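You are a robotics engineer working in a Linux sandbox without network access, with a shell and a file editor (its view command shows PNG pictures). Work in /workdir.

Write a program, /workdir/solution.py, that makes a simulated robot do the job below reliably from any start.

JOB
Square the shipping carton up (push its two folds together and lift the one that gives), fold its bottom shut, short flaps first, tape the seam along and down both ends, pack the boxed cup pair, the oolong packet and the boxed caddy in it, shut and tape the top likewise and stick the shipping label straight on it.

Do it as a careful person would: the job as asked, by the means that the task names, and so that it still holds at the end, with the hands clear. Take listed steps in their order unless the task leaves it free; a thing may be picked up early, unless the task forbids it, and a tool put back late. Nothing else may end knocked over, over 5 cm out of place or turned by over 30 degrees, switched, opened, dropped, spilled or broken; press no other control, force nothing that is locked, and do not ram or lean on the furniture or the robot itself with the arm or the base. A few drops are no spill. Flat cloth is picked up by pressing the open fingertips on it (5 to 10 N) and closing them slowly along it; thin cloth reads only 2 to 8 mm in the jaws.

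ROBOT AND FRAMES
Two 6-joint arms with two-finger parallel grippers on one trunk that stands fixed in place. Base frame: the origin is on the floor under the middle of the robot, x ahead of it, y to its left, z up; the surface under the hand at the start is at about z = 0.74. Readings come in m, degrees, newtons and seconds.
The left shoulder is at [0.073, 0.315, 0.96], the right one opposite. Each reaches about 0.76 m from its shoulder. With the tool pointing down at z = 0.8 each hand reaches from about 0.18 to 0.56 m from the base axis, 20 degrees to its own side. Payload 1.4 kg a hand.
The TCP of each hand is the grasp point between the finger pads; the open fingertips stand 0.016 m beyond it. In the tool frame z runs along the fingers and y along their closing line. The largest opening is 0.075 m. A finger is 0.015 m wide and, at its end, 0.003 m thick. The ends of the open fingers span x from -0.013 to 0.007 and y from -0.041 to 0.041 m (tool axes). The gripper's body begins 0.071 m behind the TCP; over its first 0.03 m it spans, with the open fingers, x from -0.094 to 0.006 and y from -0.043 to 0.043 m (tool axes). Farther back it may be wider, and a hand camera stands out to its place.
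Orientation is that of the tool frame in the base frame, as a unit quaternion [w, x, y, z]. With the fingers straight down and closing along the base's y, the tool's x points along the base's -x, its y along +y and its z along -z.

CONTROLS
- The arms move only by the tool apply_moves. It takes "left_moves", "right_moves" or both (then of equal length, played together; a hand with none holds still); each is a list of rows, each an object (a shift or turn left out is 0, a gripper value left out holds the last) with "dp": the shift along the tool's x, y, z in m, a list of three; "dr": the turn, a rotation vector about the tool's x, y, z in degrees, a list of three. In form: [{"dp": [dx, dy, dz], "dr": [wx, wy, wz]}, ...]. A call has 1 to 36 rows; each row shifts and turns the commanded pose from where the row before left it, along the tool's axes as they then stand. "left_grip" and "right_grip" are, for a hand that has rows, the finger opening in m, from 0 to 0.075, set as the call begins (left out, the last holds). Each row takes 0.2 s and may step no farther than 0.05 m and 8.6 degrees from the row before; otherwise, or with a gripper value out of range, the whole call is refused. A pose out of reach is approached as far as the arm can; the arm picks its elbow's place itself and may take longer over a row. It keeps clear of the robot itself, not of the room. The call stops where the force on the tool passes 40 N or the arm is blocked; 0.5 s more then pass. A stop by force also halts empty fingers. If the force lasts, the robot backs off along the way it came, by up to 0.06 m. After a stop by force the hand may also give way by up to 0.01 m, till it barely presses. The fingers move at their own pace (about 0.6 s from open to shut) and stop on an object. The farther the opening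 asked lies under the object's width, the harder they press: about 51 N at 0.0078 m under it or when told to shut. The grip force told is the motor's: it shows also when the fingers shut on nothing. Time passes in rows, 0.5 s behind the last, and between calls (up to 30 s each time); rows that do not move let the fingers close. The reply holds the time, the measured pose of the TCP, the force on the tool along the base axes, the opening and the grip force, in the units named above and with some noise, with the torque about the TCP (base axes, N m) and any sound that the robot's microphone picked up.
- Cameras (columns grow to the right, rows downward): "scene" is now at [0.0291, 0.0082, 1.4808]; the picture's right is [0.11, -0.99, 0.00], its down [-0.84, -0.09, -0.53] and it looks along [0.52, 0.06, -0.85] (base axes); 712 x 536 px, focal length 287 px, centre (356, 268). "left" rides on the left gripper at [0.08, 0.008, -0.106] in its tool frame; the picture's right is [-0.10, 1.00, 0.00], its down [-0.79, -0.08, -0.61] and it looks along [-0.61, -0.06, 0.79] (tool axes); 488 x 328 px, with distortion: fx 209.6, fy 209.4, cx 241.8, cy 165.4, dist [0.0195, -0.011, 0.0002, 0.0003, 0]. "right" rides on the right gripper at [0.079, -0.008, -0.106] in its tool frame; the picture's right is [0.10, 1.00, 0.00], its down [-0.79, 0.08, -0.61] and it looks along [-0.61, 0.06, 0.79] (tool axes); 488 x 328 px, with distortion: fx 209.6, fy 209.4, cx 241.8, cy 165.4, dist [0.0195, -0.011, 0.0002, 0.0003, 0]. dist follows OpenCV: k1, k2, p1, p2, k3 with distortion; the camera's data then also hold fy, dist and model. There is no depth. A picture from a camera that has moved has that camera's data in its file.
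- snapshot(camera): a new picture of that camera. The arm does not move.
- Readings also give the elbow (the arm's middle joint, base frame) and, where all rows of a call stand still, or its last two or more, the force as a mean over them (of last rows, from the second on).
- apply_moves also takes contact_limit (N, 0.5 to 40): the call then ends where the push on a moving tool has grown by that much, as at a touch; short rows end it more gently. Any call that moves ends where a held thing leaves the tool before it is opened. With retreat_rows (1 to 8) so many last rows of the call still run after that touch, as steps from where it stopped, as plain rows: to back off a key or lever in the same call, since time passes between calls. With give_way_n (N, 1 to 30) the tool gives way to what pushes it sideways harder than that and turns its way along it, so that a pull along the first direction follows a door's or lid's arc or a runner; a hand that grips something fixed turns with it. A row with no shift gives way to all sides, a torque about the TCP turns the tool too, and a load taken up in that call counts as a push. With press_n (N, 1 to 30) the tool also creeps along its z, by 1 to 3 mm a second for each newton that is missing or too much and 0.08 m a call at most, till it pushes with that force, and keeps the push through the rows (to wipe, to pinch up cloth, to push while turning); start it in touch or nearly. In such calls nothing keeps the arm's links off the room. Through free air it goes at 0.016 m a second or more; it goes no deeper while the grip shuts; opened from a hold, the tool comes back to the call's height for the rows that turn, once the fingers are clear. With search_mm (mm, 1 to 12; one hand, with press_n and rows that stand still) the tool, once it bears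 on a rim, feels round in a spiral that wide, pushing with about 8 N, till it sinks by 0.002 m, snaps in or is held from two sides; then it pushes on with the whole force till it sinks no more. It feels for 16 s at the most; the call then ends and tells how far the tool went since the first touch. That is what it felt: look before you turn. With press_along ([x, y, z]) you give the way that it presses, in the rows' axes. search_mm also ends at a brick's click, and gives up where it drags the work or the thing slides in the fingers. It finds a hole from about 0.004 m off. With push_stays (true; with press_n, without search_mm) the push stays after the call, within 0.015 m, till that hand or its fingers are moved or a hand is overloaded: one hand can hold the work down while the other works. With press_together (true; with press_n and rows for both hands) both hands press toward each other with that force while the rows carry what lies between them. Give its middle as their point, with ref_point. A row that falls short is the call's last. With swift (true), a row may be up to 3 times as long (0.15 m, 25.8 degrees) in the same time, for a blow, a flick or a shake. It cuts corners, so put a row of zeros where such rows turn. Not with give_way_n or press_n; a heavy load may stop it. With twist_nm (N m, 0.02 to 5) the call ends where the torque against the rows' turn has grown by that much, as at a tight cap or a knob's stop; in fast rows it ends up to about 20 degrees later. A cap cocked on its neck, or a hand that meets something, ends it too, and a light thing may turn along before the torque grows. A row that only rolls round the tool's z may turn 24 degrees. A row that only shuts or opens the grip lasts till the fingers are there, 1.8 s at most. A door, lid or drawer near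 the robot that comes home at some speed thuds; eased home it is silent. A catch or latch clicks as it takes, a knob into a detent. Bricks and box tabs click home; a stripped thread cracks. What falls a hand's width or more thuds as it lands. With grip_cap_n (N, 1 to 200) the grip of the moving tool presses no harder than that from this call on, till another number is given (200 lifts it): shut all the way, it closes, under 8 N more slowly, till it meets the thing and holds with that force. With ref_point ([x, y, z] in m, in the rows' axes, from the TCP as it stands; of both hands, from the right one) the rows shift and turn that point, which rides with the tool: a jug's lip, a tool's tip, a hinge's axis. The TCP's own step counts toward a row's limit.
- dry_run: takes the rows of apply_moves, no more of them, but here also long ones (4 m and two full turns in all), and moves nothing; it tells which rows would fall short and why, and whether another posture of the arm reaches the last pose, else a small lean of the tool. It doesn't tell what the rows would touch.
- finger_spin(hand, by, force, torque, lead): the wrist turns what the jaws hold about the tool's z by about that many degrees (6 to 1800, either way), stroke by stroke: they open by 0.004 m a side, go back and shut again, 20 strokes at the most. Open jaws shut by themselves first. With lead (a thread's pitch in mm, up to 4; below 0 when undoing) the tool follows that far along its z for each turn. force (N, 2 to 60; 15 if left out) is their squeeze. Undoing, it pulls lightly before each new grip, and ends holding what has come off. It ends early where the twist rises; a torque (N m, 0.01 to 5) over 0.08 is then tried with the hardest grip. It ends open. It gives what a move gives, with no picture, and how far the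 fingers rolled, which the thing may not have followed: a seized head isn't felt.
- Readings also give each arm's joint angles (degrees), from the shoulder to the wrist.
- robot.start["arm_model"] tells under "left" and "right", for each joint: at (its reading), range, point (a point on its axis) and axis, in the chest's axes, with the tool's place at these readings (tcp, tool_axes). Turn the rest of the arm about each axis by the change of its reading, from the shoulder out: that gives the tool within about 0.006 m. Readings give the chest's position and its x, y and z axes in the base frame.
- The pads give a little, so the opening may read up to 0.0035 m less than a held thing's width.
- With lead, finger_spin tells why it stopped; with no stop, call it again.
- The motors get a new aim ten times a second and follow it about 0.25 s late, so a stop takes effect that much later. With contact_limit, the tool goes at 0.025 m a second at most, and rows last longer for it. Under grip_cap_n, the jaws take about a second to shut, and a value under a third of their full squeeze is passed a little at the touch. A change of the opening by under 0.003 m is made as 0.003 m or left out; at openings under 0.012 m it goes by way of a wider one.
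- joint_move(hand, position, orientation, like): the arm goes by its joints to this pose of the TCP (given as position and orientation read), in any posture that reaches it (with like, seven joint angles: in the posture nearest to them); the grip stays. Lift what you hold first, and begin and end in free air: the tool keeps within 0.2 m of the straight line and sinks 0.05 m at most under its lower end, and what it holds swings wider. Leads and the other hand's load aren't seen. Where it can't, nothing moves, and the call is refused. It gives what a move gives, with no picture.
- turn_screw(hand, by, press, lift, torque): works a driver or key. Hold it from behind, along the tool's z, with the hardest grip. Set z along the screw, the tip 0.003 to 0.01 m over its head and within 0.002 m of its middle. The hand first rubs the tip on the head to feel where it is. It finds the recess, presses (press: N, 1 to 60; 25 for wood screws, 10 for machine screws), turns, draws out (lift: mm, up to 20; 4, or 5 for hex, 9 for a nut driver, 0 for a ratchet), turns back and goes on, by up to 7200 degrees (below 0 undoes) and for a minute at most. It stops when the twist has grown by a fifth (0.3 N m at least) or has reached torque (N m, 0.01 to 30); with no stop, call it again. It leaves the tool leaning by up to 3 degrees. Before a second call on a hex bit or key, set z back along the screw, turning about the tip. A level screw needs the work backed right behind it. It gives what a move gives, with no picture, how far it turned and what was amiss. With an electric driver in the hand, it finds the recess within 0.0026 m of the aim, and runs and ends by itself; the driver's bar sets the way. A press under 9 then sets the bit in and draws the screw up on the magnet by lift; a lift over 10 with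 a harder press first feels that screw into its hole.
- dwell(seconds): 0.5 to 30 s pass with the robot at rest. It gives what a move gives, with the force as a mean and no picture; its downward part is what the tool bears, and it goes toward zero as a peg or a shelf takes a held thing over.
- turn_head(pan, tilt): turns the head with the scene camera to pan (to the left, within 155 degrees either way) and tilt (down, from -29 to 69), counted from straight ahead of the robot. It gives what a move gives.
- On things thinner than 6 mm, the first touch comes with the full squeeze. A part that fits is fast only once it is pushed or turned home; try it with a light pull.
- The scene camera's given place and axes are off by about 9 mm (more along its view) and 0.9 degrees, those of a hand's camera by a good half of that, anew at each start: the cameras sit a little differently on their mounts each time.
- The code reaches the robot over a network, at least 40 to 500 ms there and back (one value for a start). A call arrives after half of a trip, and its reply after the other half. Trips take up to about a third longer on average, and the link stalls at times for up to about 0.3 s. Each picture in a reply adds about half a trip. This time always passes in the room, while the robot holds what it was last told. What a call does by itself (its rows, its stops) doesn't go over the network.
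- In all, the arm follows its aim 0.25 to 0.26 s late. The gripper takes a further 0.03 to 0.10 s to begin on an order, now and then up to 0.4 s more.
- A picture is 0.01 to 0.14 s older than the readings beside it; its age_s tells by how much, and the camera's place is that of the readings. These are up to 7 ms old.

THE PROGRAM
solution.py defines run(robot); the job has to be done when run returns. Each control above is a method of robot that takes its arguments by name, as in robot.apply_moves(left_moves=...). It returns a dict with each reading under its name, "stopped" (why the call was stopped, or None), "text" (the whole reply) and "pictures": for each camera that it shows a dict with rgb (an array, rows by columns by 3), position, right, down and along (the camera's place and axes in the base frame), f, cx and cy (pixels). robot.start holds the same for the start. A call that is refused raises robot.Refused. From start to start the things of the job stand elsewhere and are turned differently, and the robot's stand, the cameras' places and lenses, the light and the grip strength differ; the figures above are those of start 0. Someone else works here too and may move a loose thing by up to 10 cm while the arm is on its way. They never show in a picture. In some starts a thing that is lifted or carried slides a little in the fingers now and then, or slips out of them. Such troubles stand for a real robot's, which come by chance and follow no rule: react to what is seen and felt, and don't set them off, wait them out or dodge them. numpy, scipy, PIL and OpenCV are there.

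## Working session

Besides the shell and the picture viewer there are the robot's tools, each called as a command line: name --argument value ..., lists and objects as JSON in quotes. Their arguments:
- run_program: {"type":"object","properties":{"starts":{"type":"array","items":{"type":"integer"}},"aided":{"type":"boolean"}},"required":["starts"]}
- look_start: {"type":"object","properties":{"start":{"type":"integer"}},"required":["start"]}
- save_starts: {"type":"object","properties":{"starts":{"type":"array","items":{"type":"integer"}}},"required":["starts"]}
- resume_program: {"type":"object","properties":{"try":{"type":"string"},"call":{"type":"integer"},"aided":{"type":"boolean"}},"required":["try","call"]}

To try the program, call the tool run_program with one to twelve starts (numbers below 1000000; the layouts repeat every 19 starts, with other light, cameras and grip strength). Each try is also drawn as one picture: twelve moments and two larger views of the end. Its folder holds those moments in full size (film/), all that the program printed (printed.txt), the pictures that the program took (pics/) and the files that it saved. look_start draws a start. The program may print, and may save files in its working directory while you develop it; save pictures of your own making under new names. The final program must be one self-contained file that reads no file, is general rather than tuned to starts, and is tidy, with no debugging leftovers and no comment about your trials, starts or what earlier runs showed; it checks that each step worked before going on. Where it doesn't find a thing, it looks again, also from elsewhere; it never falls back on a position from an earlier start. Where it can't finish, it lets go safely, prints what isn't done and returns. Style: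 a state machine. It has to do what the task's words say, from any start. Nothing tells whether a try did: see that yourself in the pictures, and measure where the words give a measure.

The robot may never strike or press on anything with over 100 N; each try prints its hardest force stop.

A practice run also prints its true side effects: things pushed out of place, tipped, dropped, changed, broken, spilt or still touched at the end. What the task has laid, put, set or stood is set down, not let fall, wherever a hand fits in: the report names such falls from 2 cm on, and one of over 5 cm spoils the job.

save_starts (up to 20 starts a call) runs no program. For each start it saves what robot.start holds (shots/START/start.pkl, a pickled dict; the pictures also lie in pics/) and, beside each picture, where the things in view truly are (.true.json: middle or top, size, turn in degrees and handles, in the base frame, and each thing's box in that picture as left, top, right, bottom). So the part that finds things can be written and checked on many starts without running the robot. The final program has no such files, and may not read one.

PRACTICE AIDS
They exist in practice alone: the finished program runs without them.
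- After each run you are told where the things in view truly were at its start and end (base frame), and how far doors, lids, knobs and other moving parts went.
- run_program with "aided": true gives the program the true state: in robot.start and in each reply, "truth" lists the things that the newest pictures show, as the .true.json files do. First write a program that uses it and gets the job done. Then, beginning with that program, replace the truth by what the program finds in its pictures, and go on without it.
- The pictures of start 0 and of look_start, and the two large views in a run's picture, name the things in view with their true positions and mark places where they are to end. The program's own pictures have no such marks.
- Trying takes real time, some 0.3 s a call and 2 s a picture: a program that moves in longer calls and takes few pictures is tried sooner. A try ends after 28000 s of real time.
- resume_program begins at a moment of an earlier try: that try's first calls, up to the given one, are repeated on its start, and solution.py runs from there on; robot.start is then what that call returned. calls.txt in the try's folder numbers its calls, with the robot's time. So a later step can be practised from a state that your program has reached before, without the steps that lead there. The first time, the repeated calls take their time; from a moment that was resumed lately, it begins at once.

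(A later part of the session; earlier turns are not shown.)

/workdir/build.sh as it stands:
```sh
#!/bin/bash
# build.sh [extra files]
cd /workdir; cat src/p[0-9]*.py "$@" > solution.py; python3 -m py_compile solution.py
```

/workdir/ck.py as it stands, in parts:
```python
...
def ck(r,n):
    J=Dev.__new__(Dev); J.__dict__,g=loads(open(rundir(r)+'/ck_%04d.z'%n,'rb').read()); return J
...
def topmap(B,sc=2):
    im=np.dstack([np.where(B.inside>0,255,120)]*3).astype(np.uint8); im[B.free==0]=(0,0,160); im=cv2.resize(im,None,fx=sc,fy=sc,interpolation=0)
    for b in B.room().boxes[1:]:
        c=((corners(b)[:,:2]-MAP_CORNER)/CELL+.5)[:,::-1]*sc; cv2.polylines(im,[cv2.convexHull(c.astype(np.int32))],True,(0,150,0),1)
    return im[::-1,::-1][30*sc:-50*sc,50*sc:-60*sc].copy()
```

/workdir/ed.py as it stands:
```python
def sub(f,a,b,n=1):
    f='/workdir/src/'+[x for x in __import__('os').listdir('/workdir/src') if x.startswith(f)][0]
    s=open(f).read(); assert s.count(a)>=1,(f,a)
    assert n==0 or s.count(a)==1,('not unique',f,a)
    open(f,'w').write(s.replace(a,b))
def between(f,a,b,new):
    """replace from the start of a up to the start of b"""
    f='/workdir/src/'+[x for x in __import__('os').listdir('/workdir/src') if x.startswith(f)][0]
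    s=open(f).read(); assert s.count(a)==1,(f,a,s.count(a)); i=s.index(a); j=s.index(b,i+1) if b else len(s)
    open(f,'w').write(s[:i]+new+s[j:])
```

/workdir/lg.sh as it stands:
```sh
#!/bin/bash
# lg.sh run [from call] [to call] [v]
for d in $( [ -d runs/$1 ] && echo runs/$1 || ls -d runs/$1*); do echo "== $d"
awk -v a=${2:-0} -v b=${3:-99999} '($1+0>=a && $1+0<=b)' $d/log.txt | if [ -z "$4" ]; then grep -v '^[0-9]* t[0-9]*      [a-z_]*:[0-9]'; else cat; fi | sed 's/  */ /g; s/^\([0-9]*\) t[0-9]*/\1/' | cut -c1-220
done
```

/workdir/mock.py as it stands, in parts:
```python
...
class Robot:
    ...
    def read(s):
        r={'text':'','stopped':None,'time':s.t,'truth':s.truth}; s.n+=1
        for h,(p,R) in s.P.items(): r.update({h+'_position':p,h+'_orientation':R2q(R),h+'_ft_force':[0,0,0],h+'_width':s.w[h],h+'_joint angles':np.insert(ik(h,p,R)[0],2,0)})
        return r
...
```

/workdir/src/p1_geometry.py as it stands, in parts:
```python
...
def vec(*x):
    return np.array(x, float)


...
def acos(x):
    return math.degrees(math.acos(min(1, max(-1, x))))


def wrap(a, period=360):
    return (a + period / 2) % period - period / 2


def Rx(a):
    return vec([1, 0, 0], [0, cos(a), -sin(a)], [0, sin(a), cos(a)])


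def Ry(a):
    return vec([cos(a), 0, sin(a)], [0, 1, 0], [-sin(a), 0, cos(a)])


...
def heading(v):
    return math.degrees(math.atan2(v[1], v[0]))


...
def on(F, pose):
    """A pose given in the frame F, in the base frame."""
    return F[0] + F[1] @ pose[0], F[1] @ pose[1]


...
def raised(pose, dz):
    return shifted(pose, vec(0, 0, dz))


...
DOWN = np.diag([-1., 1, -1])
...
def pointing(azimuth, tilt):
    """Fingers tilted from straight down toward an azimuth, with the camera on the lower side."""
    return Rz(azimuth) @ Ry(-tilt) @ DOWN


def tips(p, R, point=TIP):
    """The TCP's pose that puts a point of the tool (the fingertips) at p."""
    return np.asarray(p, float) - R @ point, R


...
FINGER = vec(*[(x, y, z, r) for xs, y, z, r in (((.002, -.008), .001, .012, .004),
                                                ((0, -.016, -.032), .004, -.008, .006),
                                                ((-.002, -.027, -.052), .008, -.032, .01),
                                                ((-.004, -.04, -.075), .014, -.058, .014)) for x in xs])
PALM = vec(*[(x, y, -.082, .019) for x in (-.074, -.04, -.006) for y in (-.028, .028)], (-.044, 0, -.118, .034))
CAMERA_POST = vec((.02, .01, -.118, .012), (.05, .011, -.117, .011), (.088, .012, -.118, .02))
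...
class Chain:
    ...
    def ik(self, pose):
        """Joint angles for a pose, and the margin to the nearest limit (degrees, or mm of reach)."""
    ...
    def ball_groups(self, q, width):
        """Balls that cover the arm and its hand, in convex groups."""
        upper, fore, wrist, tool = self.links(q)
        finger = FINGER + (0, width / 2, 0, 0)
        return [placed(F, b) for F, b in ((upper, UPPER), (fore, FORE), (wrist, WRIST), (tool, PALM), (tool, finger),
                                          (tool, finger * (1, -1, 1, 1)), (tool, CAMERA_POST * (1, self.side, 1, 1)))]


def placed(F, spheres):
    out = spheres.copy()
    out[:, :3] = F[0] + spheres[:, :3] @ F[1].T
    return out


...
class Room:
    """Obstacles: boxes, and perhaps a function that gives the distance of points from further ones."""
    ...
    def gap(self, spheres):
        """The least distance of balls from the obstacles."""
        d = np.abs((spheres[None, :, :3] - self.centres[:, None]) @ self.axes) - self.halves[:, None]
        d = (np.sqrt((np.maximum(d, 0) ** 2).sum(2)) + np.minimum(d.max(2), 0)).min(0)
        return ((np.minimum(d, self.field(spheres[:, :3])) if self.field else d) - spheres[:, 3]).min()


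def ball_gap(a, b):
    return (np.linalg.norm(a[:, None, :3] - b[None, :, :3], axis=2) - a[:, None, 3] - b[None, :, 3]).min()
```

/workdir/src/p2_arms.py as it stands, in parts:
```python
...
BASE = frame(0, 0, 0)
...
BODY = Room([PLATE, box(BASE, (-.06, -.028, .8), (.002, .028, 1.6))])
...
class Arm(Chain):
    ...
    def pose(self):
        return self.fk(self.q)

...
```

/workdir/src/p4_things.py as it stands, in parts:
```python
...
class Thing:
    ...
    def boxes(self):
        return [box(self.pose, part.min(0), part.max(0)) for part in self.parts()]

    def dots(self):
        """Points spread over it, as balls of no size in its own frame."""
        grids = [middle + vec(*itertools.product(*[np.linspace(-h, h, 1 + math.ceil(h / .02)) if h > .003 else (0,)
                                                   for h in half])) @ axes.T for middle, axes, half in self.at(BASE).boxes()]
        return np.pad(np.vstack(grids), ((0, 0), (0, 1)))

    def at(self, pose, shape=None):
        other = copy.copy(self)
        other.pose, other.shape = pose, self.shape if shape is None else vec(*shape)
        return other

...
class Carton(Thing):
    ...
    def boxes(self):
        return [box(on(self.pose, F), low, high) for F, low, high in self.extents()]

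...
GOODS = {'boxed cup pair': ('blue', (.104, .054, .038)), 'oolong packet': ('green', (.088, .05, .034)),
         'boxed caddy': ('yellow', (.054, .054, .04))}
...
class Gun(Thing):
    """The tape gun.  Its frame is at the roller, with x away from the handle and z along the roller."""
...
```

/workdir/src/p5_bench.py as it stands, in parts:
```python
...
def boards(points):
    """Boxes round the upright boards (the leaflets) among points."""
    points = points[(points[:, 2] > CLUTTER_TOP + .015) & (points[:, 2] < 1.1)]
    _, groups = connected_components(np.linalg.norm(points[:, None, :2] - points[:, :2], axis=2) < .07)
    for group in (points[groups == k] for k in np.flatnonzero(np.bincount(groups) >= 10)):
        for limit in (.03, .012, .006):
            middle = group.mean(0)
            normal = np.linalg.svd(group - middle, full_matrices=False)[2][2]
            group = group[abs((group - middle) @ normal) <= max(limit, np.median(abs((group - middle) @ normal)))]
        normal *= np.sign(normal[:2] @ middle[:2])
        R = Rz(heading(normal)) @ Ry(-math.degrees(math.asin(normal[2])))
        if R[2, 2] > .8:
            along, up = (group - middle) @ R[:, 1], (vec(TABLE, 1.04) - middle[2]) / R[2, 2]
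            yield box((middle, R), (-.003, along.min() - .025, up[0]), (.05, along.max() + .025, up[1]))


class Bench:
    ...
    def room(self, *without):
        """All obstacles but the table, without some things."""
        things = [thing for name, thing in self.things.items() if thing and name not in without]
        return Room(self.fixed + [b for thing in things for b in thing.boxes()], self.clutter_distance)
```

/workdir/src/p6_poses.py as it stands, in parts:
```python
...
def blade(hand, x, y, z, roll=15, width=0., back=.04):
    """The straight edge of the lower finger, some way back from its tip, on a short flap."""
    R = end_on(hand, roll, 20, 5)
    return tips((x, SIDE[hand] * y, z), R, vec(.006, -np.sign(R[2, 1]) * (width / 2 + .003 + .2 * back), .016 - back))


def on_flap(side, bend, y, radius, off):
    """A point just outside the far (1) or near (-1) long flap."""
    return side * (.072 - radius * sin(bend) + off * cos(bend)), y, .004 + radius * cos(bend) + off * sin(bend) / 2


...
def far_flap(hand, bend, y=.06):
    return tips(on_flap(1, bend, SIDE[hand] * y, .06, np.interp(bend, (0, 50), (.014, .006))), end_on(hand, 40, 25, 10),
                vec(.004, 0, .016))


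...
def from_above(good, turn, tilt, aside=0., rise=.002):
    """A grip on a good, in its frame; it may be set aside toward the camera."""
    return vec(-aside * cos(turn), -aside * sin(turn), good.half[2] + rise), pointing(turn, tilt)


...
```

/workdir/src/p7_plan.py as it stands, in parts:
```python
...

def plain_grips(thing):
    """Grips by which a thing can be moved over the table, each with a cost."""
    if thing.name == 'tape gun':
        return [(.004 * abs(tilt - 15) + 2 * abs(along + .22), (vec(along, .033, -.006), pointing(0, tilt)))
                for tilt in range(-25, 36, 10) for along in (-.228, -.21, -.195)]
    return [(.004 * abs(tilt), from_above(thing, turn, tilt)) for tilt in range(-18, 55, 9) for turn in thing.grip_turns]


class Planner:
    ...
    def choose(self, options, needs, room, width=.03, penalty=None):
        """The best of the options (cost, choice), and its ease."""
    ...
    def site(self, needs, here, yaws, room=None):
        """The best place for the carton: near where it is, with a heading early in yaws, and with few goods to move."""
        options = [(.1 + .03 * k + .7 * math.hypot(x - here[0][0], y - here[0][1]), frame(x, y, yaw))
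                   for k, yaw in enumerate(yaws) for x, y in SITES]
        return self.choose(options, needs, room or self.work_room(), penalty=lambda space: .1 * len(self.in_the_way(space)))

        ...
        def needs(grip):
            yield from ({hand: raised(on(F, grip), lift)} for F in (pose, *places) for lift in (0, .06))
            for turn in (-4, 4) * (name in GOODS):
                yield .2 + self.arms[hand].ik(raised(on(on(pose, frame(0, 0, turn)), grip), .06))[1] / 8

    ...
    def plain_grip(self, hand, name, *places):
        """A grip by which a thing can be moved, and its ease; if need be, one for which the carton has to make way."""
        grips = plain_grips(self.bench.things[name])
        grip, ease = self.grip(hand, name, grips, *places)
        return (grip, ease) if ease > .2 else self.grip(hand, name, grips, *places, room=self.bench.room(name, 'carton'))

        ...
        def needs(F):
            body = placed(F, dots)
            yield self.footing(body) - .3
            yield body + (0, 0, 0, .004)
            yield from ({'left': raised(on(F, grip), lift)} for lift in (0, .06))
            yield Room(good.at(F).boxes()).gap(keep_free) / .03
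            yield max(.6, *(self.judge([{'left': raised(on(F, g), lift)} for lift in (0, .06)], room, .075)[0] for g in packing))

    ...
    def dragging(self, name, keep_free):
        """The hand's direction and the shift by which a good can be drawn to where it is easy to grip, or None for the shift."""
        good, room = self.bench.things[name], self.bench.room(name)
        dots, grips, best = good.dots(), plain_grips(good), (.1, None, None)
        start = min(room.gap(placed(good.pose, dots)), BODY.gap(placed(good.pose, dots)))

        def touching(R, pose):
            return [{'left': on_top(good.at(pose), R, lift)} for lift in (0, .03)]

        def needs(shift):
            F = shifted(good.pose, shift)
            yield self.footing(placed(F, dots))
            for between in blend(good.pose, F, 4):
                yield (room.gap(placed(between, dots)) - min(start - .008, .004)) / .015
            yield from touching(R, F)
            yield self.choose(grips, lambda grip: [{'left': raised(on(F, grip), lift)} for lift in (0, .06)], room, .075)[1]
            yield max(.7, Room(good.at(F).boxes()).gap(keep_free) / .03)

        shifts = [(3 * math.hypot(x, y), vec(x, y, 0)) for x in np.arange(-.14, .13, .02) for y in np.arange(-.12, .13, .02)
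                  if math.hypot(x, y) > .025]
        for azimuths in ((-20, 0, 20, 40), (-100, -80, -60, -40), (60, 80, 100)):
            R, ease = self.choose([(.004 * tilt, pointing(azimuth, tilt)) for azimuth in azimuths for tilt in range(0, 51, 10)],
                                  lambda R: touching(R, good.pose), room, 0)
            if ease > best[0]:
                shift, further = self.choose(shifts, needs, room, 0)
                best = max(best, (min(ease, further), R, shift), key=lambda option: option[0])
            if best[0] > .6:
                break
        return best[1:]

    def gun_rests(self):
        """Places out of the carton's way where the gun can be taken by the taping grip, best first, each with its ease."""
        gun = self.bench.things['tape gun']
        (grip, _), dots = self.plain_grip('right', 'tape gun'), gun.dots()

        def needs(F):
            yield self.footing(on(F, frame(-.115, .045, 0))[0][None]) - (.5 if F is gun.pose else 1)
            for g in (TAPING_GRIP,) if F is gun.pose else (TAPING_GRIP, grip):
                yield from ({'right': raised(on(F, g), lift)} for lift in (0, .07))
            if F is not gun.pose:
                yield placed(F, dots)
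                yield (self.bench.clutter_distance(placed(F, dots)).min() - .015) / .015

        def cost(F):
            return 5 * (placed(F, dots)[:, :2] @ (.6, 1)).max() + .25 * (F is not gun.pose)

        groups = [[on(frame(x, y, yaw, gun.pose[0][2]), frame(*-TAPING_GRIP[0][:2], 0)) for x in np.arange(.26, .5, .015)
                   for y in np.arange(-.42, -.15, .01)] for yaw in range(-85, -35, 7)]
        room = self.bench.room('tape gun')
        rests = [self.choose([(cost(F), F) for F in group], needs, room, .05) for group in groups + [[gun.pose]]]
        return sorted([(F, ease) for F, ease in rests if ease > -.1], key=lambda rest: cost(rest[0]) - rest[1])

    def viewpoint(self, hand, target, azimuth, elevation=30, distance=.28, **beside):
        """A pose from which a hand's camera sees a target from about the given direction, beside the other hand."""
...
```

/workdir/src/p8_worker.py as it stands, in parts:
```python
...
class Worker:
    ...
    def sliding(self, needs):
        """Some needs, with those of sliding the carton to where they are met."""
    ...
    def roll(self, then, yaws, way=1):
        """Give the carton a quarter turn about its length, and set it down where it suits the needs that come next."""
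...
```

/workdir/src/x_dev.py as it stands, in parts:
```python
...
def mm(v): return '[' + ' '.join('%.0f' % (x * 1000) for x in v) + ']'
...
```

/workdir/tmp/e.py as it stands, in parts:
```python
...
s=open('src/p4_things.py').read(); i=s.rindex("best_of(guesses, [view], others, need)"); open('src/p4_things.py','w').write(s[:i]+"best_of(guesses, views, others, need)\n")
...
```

View /workdir/tmp/a.png

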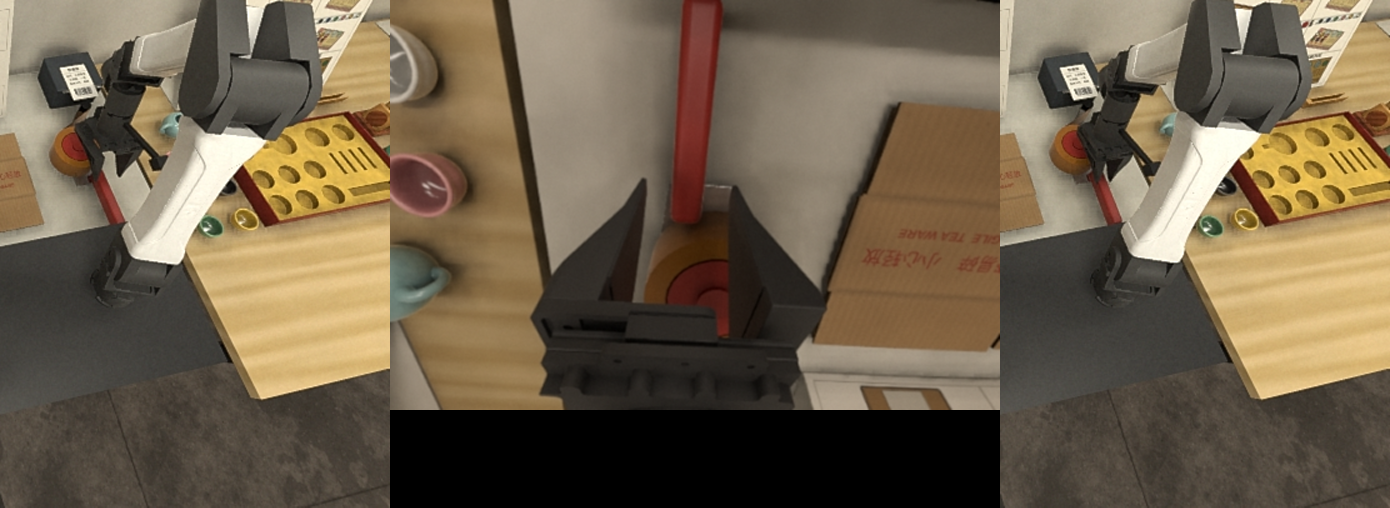

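```bash
cd /workdir && cat > tmp/q.py <<'E'
exec(open('/workdir/ck.py').read())
J=ck('092_start88',56); gun=J.bench.things['tape gun']; arm=J.arms['right']
G=Gun(BASE); own=Room(G.boxes()[:3]+G.boxes()[4:])
print(gun.pose[0])
for tilt in range(-35,36,10):
    o=''
    for along in (-.24,-.228,-.22,-.21,-.2,-.19):
        grip=(vec(along,.033,-.006),pointing(0,tilt)); f=FINGER+(0,.025,0,0); B=placed(grip,np.vstack([f,f*(1,-1,1,1),PALM]))
        q,m=arm.ik(on(gun.pose,grip)); A=np.vstack(arm.ball_groups(q,.05))
        q2,m2=arm.ik(raised(on(gun.pose,grip),.06)); A2=np.vstack(arm.ball_groups(q2,.05))
        o+=' | own %3.0f m %3.0f body %3.0f %3.0f'%(1000*own.gap(B),min(m,m2),1000*BODY.gap(A[5:]),1000*BODY.gap(A2[5:]))
    print(tilt,o)
E
OMP_NUM_THREADS=1 python3 tmp/q.py; for r in runs/*start{12,31,50,69,13,32,51,70,16,54,73}; do [ -f $r/log.txt ] && grep -m1 -A8 "carry tape gun" $r/log.txt | grep "take:[0-9]*/carry r" | head -1 | sed "s|^|$r |" | cut -c1-150; done | tail -12
```

```text
[ 0.457 -0.441  0.769]
-35  | own -26 m  25 body  39  26 | own -28 m  24 body  47  38 | own -29 m  22 body  53  46 | own -37 m  21 body  61  56 | own -36 m  20 body  69  66 | own -38 m  18 body  77  76
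-25  | own -16 m  33 body  26  28 | own -25 m  32 body  30  40 | own -25 m  31 body  34  48 | own -25 m  30 body  40  58 | own -25 m  29 body  47  68 | own -30 m  27 body  54  78
-15  | own  -9 m  41 body  18  30 | own  -9 m  40 body  18  42 | own -14 m  40 body  18  50 | own -18 m  39 body  21  60 | own -19 m  38 body  25  70 | own -25 m  37 body  31  80
-5  | own   5 m  35 body   6  32 | own  -2 m  38 body   6  44 | own -10 m  40 body   6  52 | own -15 m  42 body   6  62 | own -15 m  44 body   6  66 | own -15 m  46 body   9  67
5  | own  16 m  27 body  -9  28 | own   5 m  29 body  -9  39 | own  -3 m  31 body  -9  47 | own  -6 m  33 body  -9  51 | own  -6 m  35 body  -9  51 | own -12 m  37 body  -9  51
15  | own  17 m  18 body -28  19 | own   7 m  21 body -28  30 | own   4 m  22 body -28  32 | own   2 m  24 body -28  32 | own   0 m  26 body -28  32 | own -10 m  28 body -28  32
25  | own  17 m  11 body -49  10 | own   8 m  12 body -49  11 | own   5 m  14 body -49  11 | own   2 m  16 body -49  11 | own   2 m  17 body -49  11 | own  -7 m  19 body -49  11
35  | own  17 m   4 body -41 -13 | own  10 m   5 body -41 -13 | own   4 m   6 body -41 -13 | own   3 m   8 body -41 -13 | own   3 m   9 body -40 -13 | own  -3 m  11 body -30 -13
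runs/078_start31 65 t179      take:1715/carry r[253 -405 780] e[-12 3 17] [1 3 1] F[-1 -1 16] w50
runs/084_start50 65 t178      take:1781/carry r[264 -404 774] e[-7 3 11] [1 2 -0] F[-1 -0 11] w50
runs/085_start69 64 t184      take:1808/carry r[253 -408 776] e[-1 1 13] [1 1 1] F[-1 -0 14] w50
runs/078_start32 65 t169      take:1715/carry r[256 -299 776] e[-4 -0 13] [-0 1 -0] F[-0 0 15] w50
runs/084_start51 64 t182      take:1781/carry r[253 -297 775] e[-9 2 12] [1 2 -1] F[1 -1 15] w50
runs/085_start70 64 t200      take:1808/carry r[253 -301 775] e[-8 -2 12] [0 1 0] F[0 -1 16] w50
runs/084_start54 65 t188      take:1781/carry r[251 -306 777] e[-4 3 14] [1 1 -1] F[-0 -2 15] w50
runs/085_start73 66 t189      take:1808/carry r[259 -307 776] e[-2 2 13] [0 1 -0] F[0 -2 14] w50
```

```bash
cd /workdir && ls runs/092_start88/ck_04[5-9]* && cat > tmp/q.py <<'E'
exec(open('/workdir/ck.py').read())
import time
for n in (56,477):
    J=ck('092_start88',n); gun=J.bench.things['tape gun']; J.plan.movable=set(GOODS)
    g,e=J.plan.plain_grip('right','tape gun'); print('grip',g[0],round(acos(-g[1][2,2])*np.sign(g[1][0,2])),e)
    t=time.time(); R=J.plan.gun_rests(); print(time.time()-t)
    for F,e in R:
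        o=''
        if n>100:
            J.bench.things['tape gun']=gun.at(F); s,v=J.plan.site(J.sliding(J.taping),J.site,(55,60,50,65,45)); J.bench.things['tape gun']=gun
            o='site %s %.0f %.2f'%(mm(s[0]),heading(s[1][:,0]),v)
        print(mm(F[0]),round(heading(F[1][:,0])),'%.2f'%e,o)
cv2.imwrite('tmp/a.png',topmap(J.bench,3))
E
OMP_NUM_THREADS=1 python3 tmp/q.py
```

```text
runs/092_start88/ck_0477.z
runs/092_start88/ck_0484.z
runs/092_start88/ck_0492.z
grip [-0.195  0.033 -0.006] -15 1.3
0.831200122833252
[398 -577 769] -71 0.76 
[332 -552 769] -64 0.21 
[389 -570 769] -78 0.55 
[355 -513 769] -57 0.10 
[379 -569 769] -85 0.37 
[391 -472 769] -50 0.10 
grip [-0.21   0.033 -0.006] 15 1.3
0.5484039783477783
[357 -513 769] -63 1.19 site [360 -170 0] 50 -0.65
[347 -512 769] -64 1.30 site [360 -155 0] 45 -0.62
[338 -527 769] -71 1.30 site [360 -155 0] 45 -0.79
[385 -473 769] -57 1.27 site [360 -80 0] 45 -1.10
[344 -530 769] -78 1.29 site [360 -80 0] 45 -1.10
[259 -499 769] -85 1.25 site [360 -80 0] 45 -1.10
[421 -422 769] -50 1.29 site [360 -80 0] 45 -1.10
[442 -378 769] -43 1.20 site [360 -80 0] 45 -1.10
[460 -342 769] -36 0.91 site [360 -80 0] 45 -1.16
```

View /workdir/tmp/a.png

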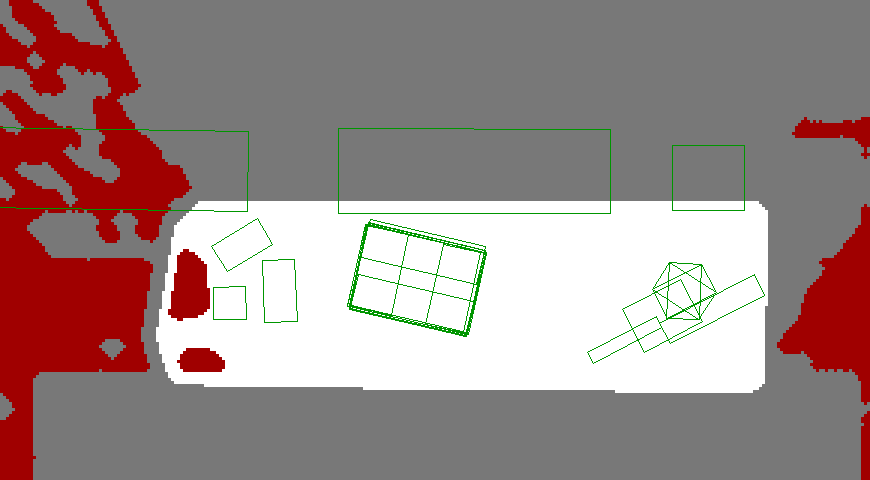

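```bash
cd /workdir && cat > tmp/e.py <<'E'
from ed import *
sub('p7','''        return [(.004 * abs(tilt - 15) + 2 * abs(along + .22), (vec(along, .033, -.006), pointing(0, tilt)))
                for tilt in range(-25, 36, 10) for along in (-.228, -.21, -.195)]
    return [(.004 * abs(tilt), from_above(thing, turn, tilt)) for tilt in range(-18, 55, 9) for turn in thing.grip_turns]
''','''        roll, finger = Room(thing.at(BASE).boxes()[:3]), FINGER + (0, .025, 0, 0)
        grips = [(.004 * abs(tilt - 15) + 2 * abs(along + .22) + 25 * rise, (vec(along, .033, rise - .006), pointing(0, tilt)))
                 for tilt in range(-10, 36, 5) for along in (-.24, -.228, -.21) for rise in (0, .005)]
        return [(cost, grip) for cost, grip in grips if roll.gap(placed(grip, finger)) > 0]
    return [(.004 * abs(tilt) + .025 * abs(skew) + .6 * abs(aside), from_above(thing, turn + skew, tilt, aside * thing.half[0]))
            for tilt in range(-18, 55, 9) for turn in thing.grip_turns for skew in (0, -12, 12)[:1 + 2 * awkward]
            for aside in (0, -.45, .45)[:1 + 2 * awkward]]
''')
sub('p7','''def plain_grips(thing):
    """Grips by which a thing can be moved over the table, each with a cost."""''','''def plain_grips(thing, awkward=True):
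    """Grips by which a thing can be moved over the table, each with a cost.  Awkward ones are askew or off its middle."""''')
sub('p7','good.dots(), plain_grips(good), (.1','good.dots(), plain_grips(good, False), (.1')
sub('p7','''        rests = [self.choose([(cost(F), F) for F in group], needs, room, .05) for group in groups + [[gun.pose]]]
''','''        rests = [self.choose([(cost(F), F) for F in group], needs, room, .05) for group in groups + [[gun.pose]]]
        rests += [self.choose([(.1 * cost(F), F) for F in group], lambda F: itertools.chain([.2], needs(F)), room, .05)
                  for group in groups]
''')
sub('p5','along.min() - .025','along.min() - .02')
sub('p5','along.max() + .025','along.max() + .02')
E
PYTHONPATH=. python3 tmp/e.py && ./build.sh && OMP_NUM_THREADS=1 python3 tmp/q.py; cat > tmp/q2.py <<'E'
exec(open('/workdir/ck.py').read())
for r,n,name in (('092_start81',487,'boxed caddy'),('092_start87',420,'oolong packet')):
    J=ck(r,n); J.plan.movable=set(GOODS); g=J.bench.things[name]
    grip,e=J.plan.plain_grip('left',name); p=on(g.pose,grip); print(name,'%.2f'%e,mm(grip[0]),'skew %.0f tilt %.0f'%(wrap(heading(grip[1][:,1]),90),acos(-p[1][2,2])))
E
OMP_NUM_THREADS=1 python3 tmp/q2.py
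```

```text
grip [-0.228  0.033 -0.001] -10 1.1372088622532623
1.195979118347168
[398 -577 769] -71 0.76 
[332 -552 769] -64 0.21 
[332 -552 769] -64 0.20 
[389 -570 769] -78 0.55 
[398 -587 769] -71 0.20 
[355 -513 769] -57 0.10 
[355 -513 769] -57 0.10 
[379 -569 769] -85 0.37 
[404 -590 769] -78 0.20 
[379 -569 769] -85 0.20 
[376 -482 769] -50 -0.07 
[391 -472 769] -50 -0.06 
[412 -438 769] -43 -0.06 
[412 -438 769] -43 -0.06 
[430 -392 769] -36 -0.08 
[430 -392 769] -36 -0.08 
grip [-0.21   0.033 -0.006] 15 1.3
0.806344747543335
[357 -513 769] -63 1.19 site [360 -170 0] 50 -0.65
[347 -512 769] -64 1.30 site [360 -155 0] 45 -0.62
[338 -527 769] -71 1.30 site [360 -155 0] 45 -0.79
[385 -473 769] -57 1.27 site [360 -80 0] 45 -1.10
[344 -530 769] -78 1.29 site [360 -80 0] 45 -1.10
[259 -499 769] -85 1.25 site [360 -80 0] 45 -1.10
[421 -422 769] -50 1.29 site [360 -80 0] 45 -1.10
[442 -378 769] -43 1.20 site [360 -80 0] 45 -1.10
[332 -552 769] -64 0.20 site [345 -185 0] 55 0.55
[370 -513 769] -57 0.20 site [360 -170 0] 50 0.08
[338 -557 769] -71 0.20 site [360 -170 0] 50 0.03
[460 -342 769] -36 0.91 site [360 -80 0] 45 -1.16
[329 -550 769] -78 0.20 site [360 -155 0] 45 -0.89
[259 -529 769] -85 0.20 site [360 -155 0] 45 -0.68
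[406 -462 769] -50 0.20 site [360 -155 0] 45 -0.85
[427 -418 769] -43 0.20 site [360 -80 0] 45 -1.10
[460 -362 769] -36 0.20 site [360 -80 0] 45 -1.10
boxed caddy -0.29 [-0 -0 22] skew 0 tilt 54
oolong packet 0.42 [0 -0 19] skew -12 tilt 18
```

```bash
cd /workdir && cat > tmp/q2.py <<'E'
exec(open('/workdir/ck.py').read())
r,n,name='092_start81',487,'boxed caddy'
J=ck(r,n); J.plan.movable=set(GOODS); g=J.bench.things[name]; room=J.bench.room(name)
for tilt in (45,54,60):
  for skew in (-12,0,12,24):
    o=''
    for aside in (0,.012):
        grip=from_above(g,skew,tilt,aside)
        for lift in (0,.06):
            q,m=J.arms['left'].ik(raised(on(g.pose,grip),lift)); B=np.vstack(J.arms['left'].ball_groups(q,.075)); G=[room.gap(b[None]) for b in B]
            o+=' | m %.0f room %.0f b%d %s'%(m,min(G)*1000,np.argmin(G),mm(B[np.argmin(G),:3]))
    print(tilt,skew,o)
E
OMP_NUM_THREADS=1 python3 tmp/q2.py; ./lg.sh 085_start62 575 640 | grep -vE "CHECK|look_round" | cut -c1-140 | head -12
```

```text
45 -12  | m 50 room -8 b33 [682 330 810] | m 43 room 5 b30 [679 334 839] | m 58 room -1 b30 [667 334 779] | m 55 room 17 b30 [667 334 839]
45 0  | m 52 room -9 b36 [688 330 841] | m 45 room 1 b30 [687 337 839] | m 58 room -5 b33 [679 333 810] | m 56 room 9 b30 [675 335 839]
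45 12  | m 47 room -11 b39 [697 329 876] | m 40 room 1 b36 [697 336 901] | m 57 room -6 b36 [686 331 841] | m 51 room 4 b30 [683 338 839]
45 24  | m 37 room -10 b39 [705 336 876] | m 29 room -1 b39 [705 336 936] | m 47 room -10 b39 [695 330 876] | m 39 room 2 b29 [684 338 832]
54 -12  | m 59 room -3 b33 [678 331 813] | m 66 room 6 b30 [680 334 841] | m 61 room -0 b30 [668 334 781] | m 68 room 17 b30 [668 334 841]
54 0  | m 59 room -6 b32 [677 332 800] | m 66 room 1 b30 [688 337 841] | m 61 room -2 b29 [670 334 773] | m 69 room 10 b30 [676 335 841]
54 12  | m 58 room -8 b36 [688 332 843] | m 65 room 2 b33 [694 339 873] | m 60 room -4 b33 [682 334 813] | m 67 room 4 b30 [683 338 841]
54 24  | m 56 room -10 b35 [684 329 823] | m 60 room 1 b31 [684 335 847] | m 58 room -8 b31 [675 328 787] | m 63 room 3 b29 [685 339 833]
60 -12  | m 59 room -3 b30 [680 334 783] | m 67 room 6 b30 [680 334 843] | m 61 room 0 b30 [668 334 783] | m 69 room 17 b30 [668 334 843]
60 0  | m 60 room -5 b33 [683 333 814] | m 68 room 1 b30 [687 337 843] | m 62 room -2 b29 [671 334 774] | m 70 room 10 b30 [676 335 843]
60 12  | m 59 room -7 b31 [676 331 786] | m 67 room 4 b33 [691 337 874] | m 61 room -4 b33 [679 333 814] | m 69 room 4 b30 [683 338 843]
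60 24  | m 57 room -9 b36 [691 334 843] | m 61 room 1 b31 [684 334 846] | m 59 room -7 b31 [674 328 786] | m 60 room 3 b29 [686 339 834]
== runs/085_start62
577 see approach:1765/drag m1.00 n117 moved [-0 -0 0] boxed caddy at [672 374 760] 9 | err [-0 1 0] yaw 0 tilt 0
582 >> drag:1893/move_aside stopped in row 3 (left hand): the arm was blocked (hand on something outside); the commanded pose is now the mea
590 found boxed caddy at [671 376 760] 10 | err [1 1 0] yaw 2 tilt 0
590 SETBACK pack there is no room to take the boxed caddy
597 READY packing [420 186 0] -10 ease 0.3
600 see approach:1765/drag m0.99 n115 moved [-1 -1 0] boxed caddy at [670 376 760] 10 | err [1 0 0] yaw 1 tilt 0
605 >> drag:1893/move_aside stopped in row 3 (left hand): the arm was blocked (hand on something outside); the commanded pose is now the mea
613 found boxed caddy at [668 378 760] 9 | err [0 1 0] yaw -0 tilt 0
616 see approach:1765/drag m1.00 n115 moved [-0 -1 0] boxed caddy at [667 377 760] 10 | err [-0 1 0] yaw 1 tilt 0
621 >> drag:1893/move_aside stopped in row 3 (left hand): the arm was blocked (hand on something outside); the commanded pose is now the mea
629 found boxed caddy at [666 379 760] 10 | err [0 1 0] yaw 1 tilt 0
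```

```bash
cd /workdir && cat > tmp/q2.py <<'E'
exec(open('/workdir/ck.py').read())
def hand(pose,side,w=0):
    f=FINGER+(0,w/2,0,0); return placed(pose,np.vstack([PALM,f,f*(1,-1,1,1),CAMERA_POST*(1,side,1,1)]))
for y in (.01,.04,.05,.06):
    nf=lambda b: tips(on_flap(-1,b,-y,.056,.004),Ry(-35)@Rx(-25)@DOWN)
    print(y,[round(1000*ball_gap(hand(nf(b),1),hand(blade('right',.034,.1,0),-1))) for b in (0,40,76,91)],
      [round(1000*ball_gap(hand(nf(91),1),hand(far_flap('right',b),-1))) for b in (-15,30,60,86,92)], round(1000*ball_gap(hand(nf(30),1),hand(far_flap('right',30),-1))))
E
OMP_NUM_THREADS=1 python3 tmp/q2.py; ./lg.sh 092_start79 160 240 v | grep -E "meet_folds|squeeze|SETBACK|lift" | cut -c1-150 | sed 's/ w0//g'
```

```text
0.01 [118, 86, 64, 60] [109, 71, 56, 52, 52] 99
0.04 [96, 69, 48, 41] [96, 50, 31, 28, 27] 84
0.05 [89, 63, 42, 36] [90, 45, 25, 22, 21] 80
0.06 [83, 58, 37, 31] [85, 42, 20, 19, 18] 74
163 approach:1837/meet_folds l[341 303 774] e[-4 -1 -3] [-0 0 -0] F[-0 0 1] r[393 -78 782] e[-1 -1 -2] [-0 0 -0] F[-2 -0 0]
166 see approach:1839/meet_folds m0.95 n395 moved [1 -2 0] carton at [373 117 746] 7 [2 0 0 0 0 0 0 0 0] | err [-0 -2 -0] yaw 0.2 true [2 0 0 0 0 0 ? 
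167 approach:1845/meet_folds l[341 301 775] e[-4 -1 -3] [-0 1 0] F[1 2 -1] r[393 -80 783] e[-2 -1 -2] [-0 0 -0] F[-3 0 2]
168 approach:1846/meet_folds l[349 304 778] e[3 1 0] [0 -0 0] F[-1 0 -1] r[396 -79 786] e[1 -0 1] [-0 -0 0] F[-3 1 2]
169 meet_folds:2276/pop_open l[349 303 754] e[3 1 2] [0 -0 0] F[-2 -1 2] r[398 -78 761] e[2 1 1] [-0 -1 -0] F[-2 1 1]
170 meet_folds:2277/pop_open l[349 305 752] e[4 2 -0] [1 -1 -0] F[-3 1 9]
171 meet_folds:2281/pop_open l[349 305 752] e[4 2 -0] [1 -1 -0] F[-2 -0 9]
172 meet_folds:2282/pop_open l[350 305 753] e[4 3 -0] [1 -1 -0] F[-3 -0 8] r[392 -61 760] e[-0 -0 2] [0 0 -0] F[2 -1 -0]
173 meet_folds:2283/pop_open l[350 304 753] e[4 1 -0] [1 -1 -0] F[-3 2 8] r[391 -58 761] e[-2 2 2] [1 0 0] F[0 -5 -1]
174 meet_folds:2281/pop_open l[349 304 753] e[4 1 0] [1 -1 -0] F[-3 2 8] r[398 -79 760] e[3 0 3] [1 0 -0] F[-2 0 2]
175 meet_folds:2282/pop_open l[350 304 753] e[4 1 0] [1 -1 -0] F[-3 3 9] r[392 -60 759] e[-1 0 2] [1 1 -0] F[2 -1 -1]
176 meet_folds:2283/pop_open l[350 304 753] e[4 1 0] [1 -1 -0] F[-4 2 8] r[391 -58 759] e[-2 2 3] [1 1 -0] F[2 -7 -1]
177 squeeze:2256/lift l[349 302 753] e[3 -1 0] [0 -0 -0] F[-1 4 8] r[389 -58 772] e[-3 -1 -1] [1 1 0] F[4 -10 -2]
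178 squeeze:2256/lift l[349 302 754] e[4 -2 1] [0 -0 -0] F[-1 8 7] r[388 -57 773] e[-4 -0 -1] [1 1 0] F[3 -14 -1]
179 squeeze:2256/lift l[349 301 754] e[3 -2 1] [-0 -0 -0] F[-2 9 7] r[388 -56 775] e[-4 0 -1] [1 1 0] F[4 -16 -2]
180 squeeze:2256/lift l[349 302 754] e[3 -1 1] [-0 -0 -0] F[-1 9 8] r[389 -54 787] e[-3 -0 -1] [1 1 0] F[3 -15 -0]
181 squeeze:2256/lift l[349 303 754] e[3 -0 1] [0 -0 -0] F[-2 7 7] r[389 -52 804] e[-2 -4 -3] [0 1 -0] F[3 -14 0]
182 squeeze:2256/lift l[349 304 754] e[4 0 0] [0 -0 -0] F[-2 4 7] r[393 -47 828] e[3 -10 -1] [-1 0 -1] F[2 -15 2]
183 squeeze:2256/lift l[350 305 753] e[4 1 -0] [0 -0 -0] F[-1 1 8] r[389 -53 798] e[-2 -3 -4] [-2 1 0] F[-0 -7 2]
184 squeeze:2256/lift l[350 306 752] e[4 2 -1] [1 -0 -0] F[-2 -1 8] r[393 -55 773] e[1 2 -1] [-0 -0 0] F[-1 -4 1]
185 squeeze:2256/lift l[350 307 752] e[4 3 -1] [1 -0 0] F[-1 -1 8] r[395 -57 762] e[3 2 2] [-0 -1 0] F[-2 -1 1]
185 SETBACK square the carton has not opened
197 approach:1837/meet_folds l[343 309 777] e[1 1 -1] [0 0 0] F[-2 -1 1] r[393 -73 785] e[-0 -1 -1] [-1 -0 -0] F[-2 0 1]
200 see approach:1839/meet_folds m0.75 n403 moved [-0 -1 0] carton at [369 123 755] 8 [9 3 -0 3 8 1 3 7 4] | err [-6 -0 9] yaw -0.2 true [2 0 0 0 0 0 
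201 approach:1845/meet_folds l[340 308 776] e[-2 0 -2] [0 1 -0] F[1 2 -1] r[393 -74 785] e[0 -1 -1] [-1 -0 -0] F[-1 0 -0]
202 approach:1846/meet_folds l[340 307 776] e[-1 -1 -2] [-0 0 0] F[0 1 -1] r[392 -74 786] e[-0 -1 0] [-0 0 -0] F[-2 -0 0]
203 meet_folds:2276/pop_open l[342 307 754] e[0 -1 1] [-0 1 0] F[-2 0 2] r[392 -74 762] e[-0 -0 1] [0 0 0] F[-2 0 1]
204 meet_folds:2277/pop_open l[343 308 752] e[1 0 -1] [0 0 -0] F[-2 0 8]
205 meet_folds:2281/pop_open l[343 308 752] e[1 0 -1] [0 0 -0] F[-4 2 10]
206 meet_folds:2282/pop_open l[343 308 752] e[1 0 -1] [0 0 -0] F[-3 2 10] r[388 -58 760] e[-3 -1 0] [1 0 -0] F[1 -0 0]
207 meet_folds:2283/pop_open l[343 308 753] e[1 -0 -0] [-0 0 0] F[-4 4 9] r[386 -54 761] e[-4 2 1] [1 1 0] F[1 -6 2]
208 squeeze:2256/lift l[342 306 753] e[0 -2 0] [-0 1 0] F[-1 8 10] r[373 -31 781] e[-17 21 6] [3 1 3] F[2 0 -2]
209 squeeze:2256/lift l[345 299 753] e[3 -8 1] [-2 -0 0] F[-1 5 6] r[366 -24 786] e[-24 28 10] [4 3 4] F[2 1 -1]
210 squeeze:2256/lift l[343 286 753] e[1 -21 1] [-4 -0 -0] F[-1 1 2] r[360 -17 791] e[-30 35 13] [6 4 5] F[1 -1 -2]
211 squeeze:2256/lift l[343 285 753] e[1 -22 0] [-5 -0 -0] F[2 4 5] r[363 -17 800] e[-26 33 10] [6 3 5] F[2 0 -2]
212 squeeze:2256/lift l[343 286 753] e[2 -21 0] [-5 -0 0] F[-1 1 5] r[367 -15 818] e[-22 28 9] [5 2 4] F[2 0 -2]
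213 squeeze:2256/lift l[343 288 752] e[1 -20 -1] [-4 -0 0] F[-0 -1 6] r[372 -11 836] e[-15 21 5] [4 1 3] F[0 0 -2]
214 squeeze:2256/lift l[344 289 751] e[2 -18 -1] [-4 -0 0] F[1 -4 6] r[380 -32 808] e[-9 13 4] [2 1 2] F[-1 0 1]
215 squeeze:2256/lift l[343 290 751] e[2 -18 -2] [-4 -0 0] F[-0 -6 5] r[386 -41 784] e[-4 11 8] [2 1 1] F[-3 0 2]
216 squeeze:2256/lift l[344 290 751] e[2 -18 -2] [-4 -0 0] F[0 -6 7] r[389 -46 767] e[-1 7 6] [2 -0 1] F[-2 -0 1]
216 SETBACK square the carton has not opened
228 approach:1837/meet_folds l[347 289 776] e[1 1 -2] [0 -0 -0] F[-2 -1 1] r[398 -94 779] e[-6 -2 -3] [-1 1 0] F[0 0 1]
231 see approach:1839/meet_folds m0.84 n456 moved [1 -0 0] carton at [378 103 746] 9 [2 3 -0 3 8 1 3 7 4] | err [-1 -1 -0] yaw 0.4 true [2 0 0 0 0 0 ?
232 approach:1845/meet_folds r[404 -93 783] e[-1 -1 -0] [-0 0 0] F[-3 1 2]
233 approach:1846/meet_folds l[347 288 777] e[1 0 -1] [0 0 -0] F[-1 -1 1] r[402 -93 779] e[-2 -1 -3] [-0 -0 0] F[-0 0 1]
234 meet_folds:2276/pop_open l[345 287 754] e[-1 -1 1] [-0 0 0] F[-3 0 3] r[407 -91 758] e[3 1 0] [0 -1 0] F[-2 -0 1]
235 meet_folds:2277/pop_open l[346 289 752] e[-1 1 -1] [0 0 -0] F[-3 1 11]
236 meet_folds:2281/pop_open l[346 289 752] e[-1 1 -1] [0 0 -0] F[-3 2 10] r[405 -92 758] e[-0 1 -0] [-0 -0 0] F[-3 0 1]
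237 meet_folds:2282/pop_open l[346 289 752] e[0 1 -1] [0 0 -0] F[-4 1 10] r[399 -76 754] e[-3 -2 -4] [0 1 0] F[3 -1 -1]
238 meet_folds:2283/pop_open l[346 288 753] e[0 -0 -0] [0 0 -0] F[-3 6 10] r[398 -74 754] e[-4 1 -3] [0 1 -0] F[2 -7 -2]
239 meet_folds:2281/pop_open l[346 288 753] e[-0 -0 -0] [-0 0 0] F[-4 5 10] r[403 -95 758] e[-2 -2 -2] [0 1 -0] F[-1 1 -2]
240 meet_folds:2282/pop_open l[346 288 753] e[-0 -0 -0] [-0 0 0] F[-2 4 9] r[397 -75 756] e[-5 -1 -4] [1 1 -0] F[3 -1 -2]
```

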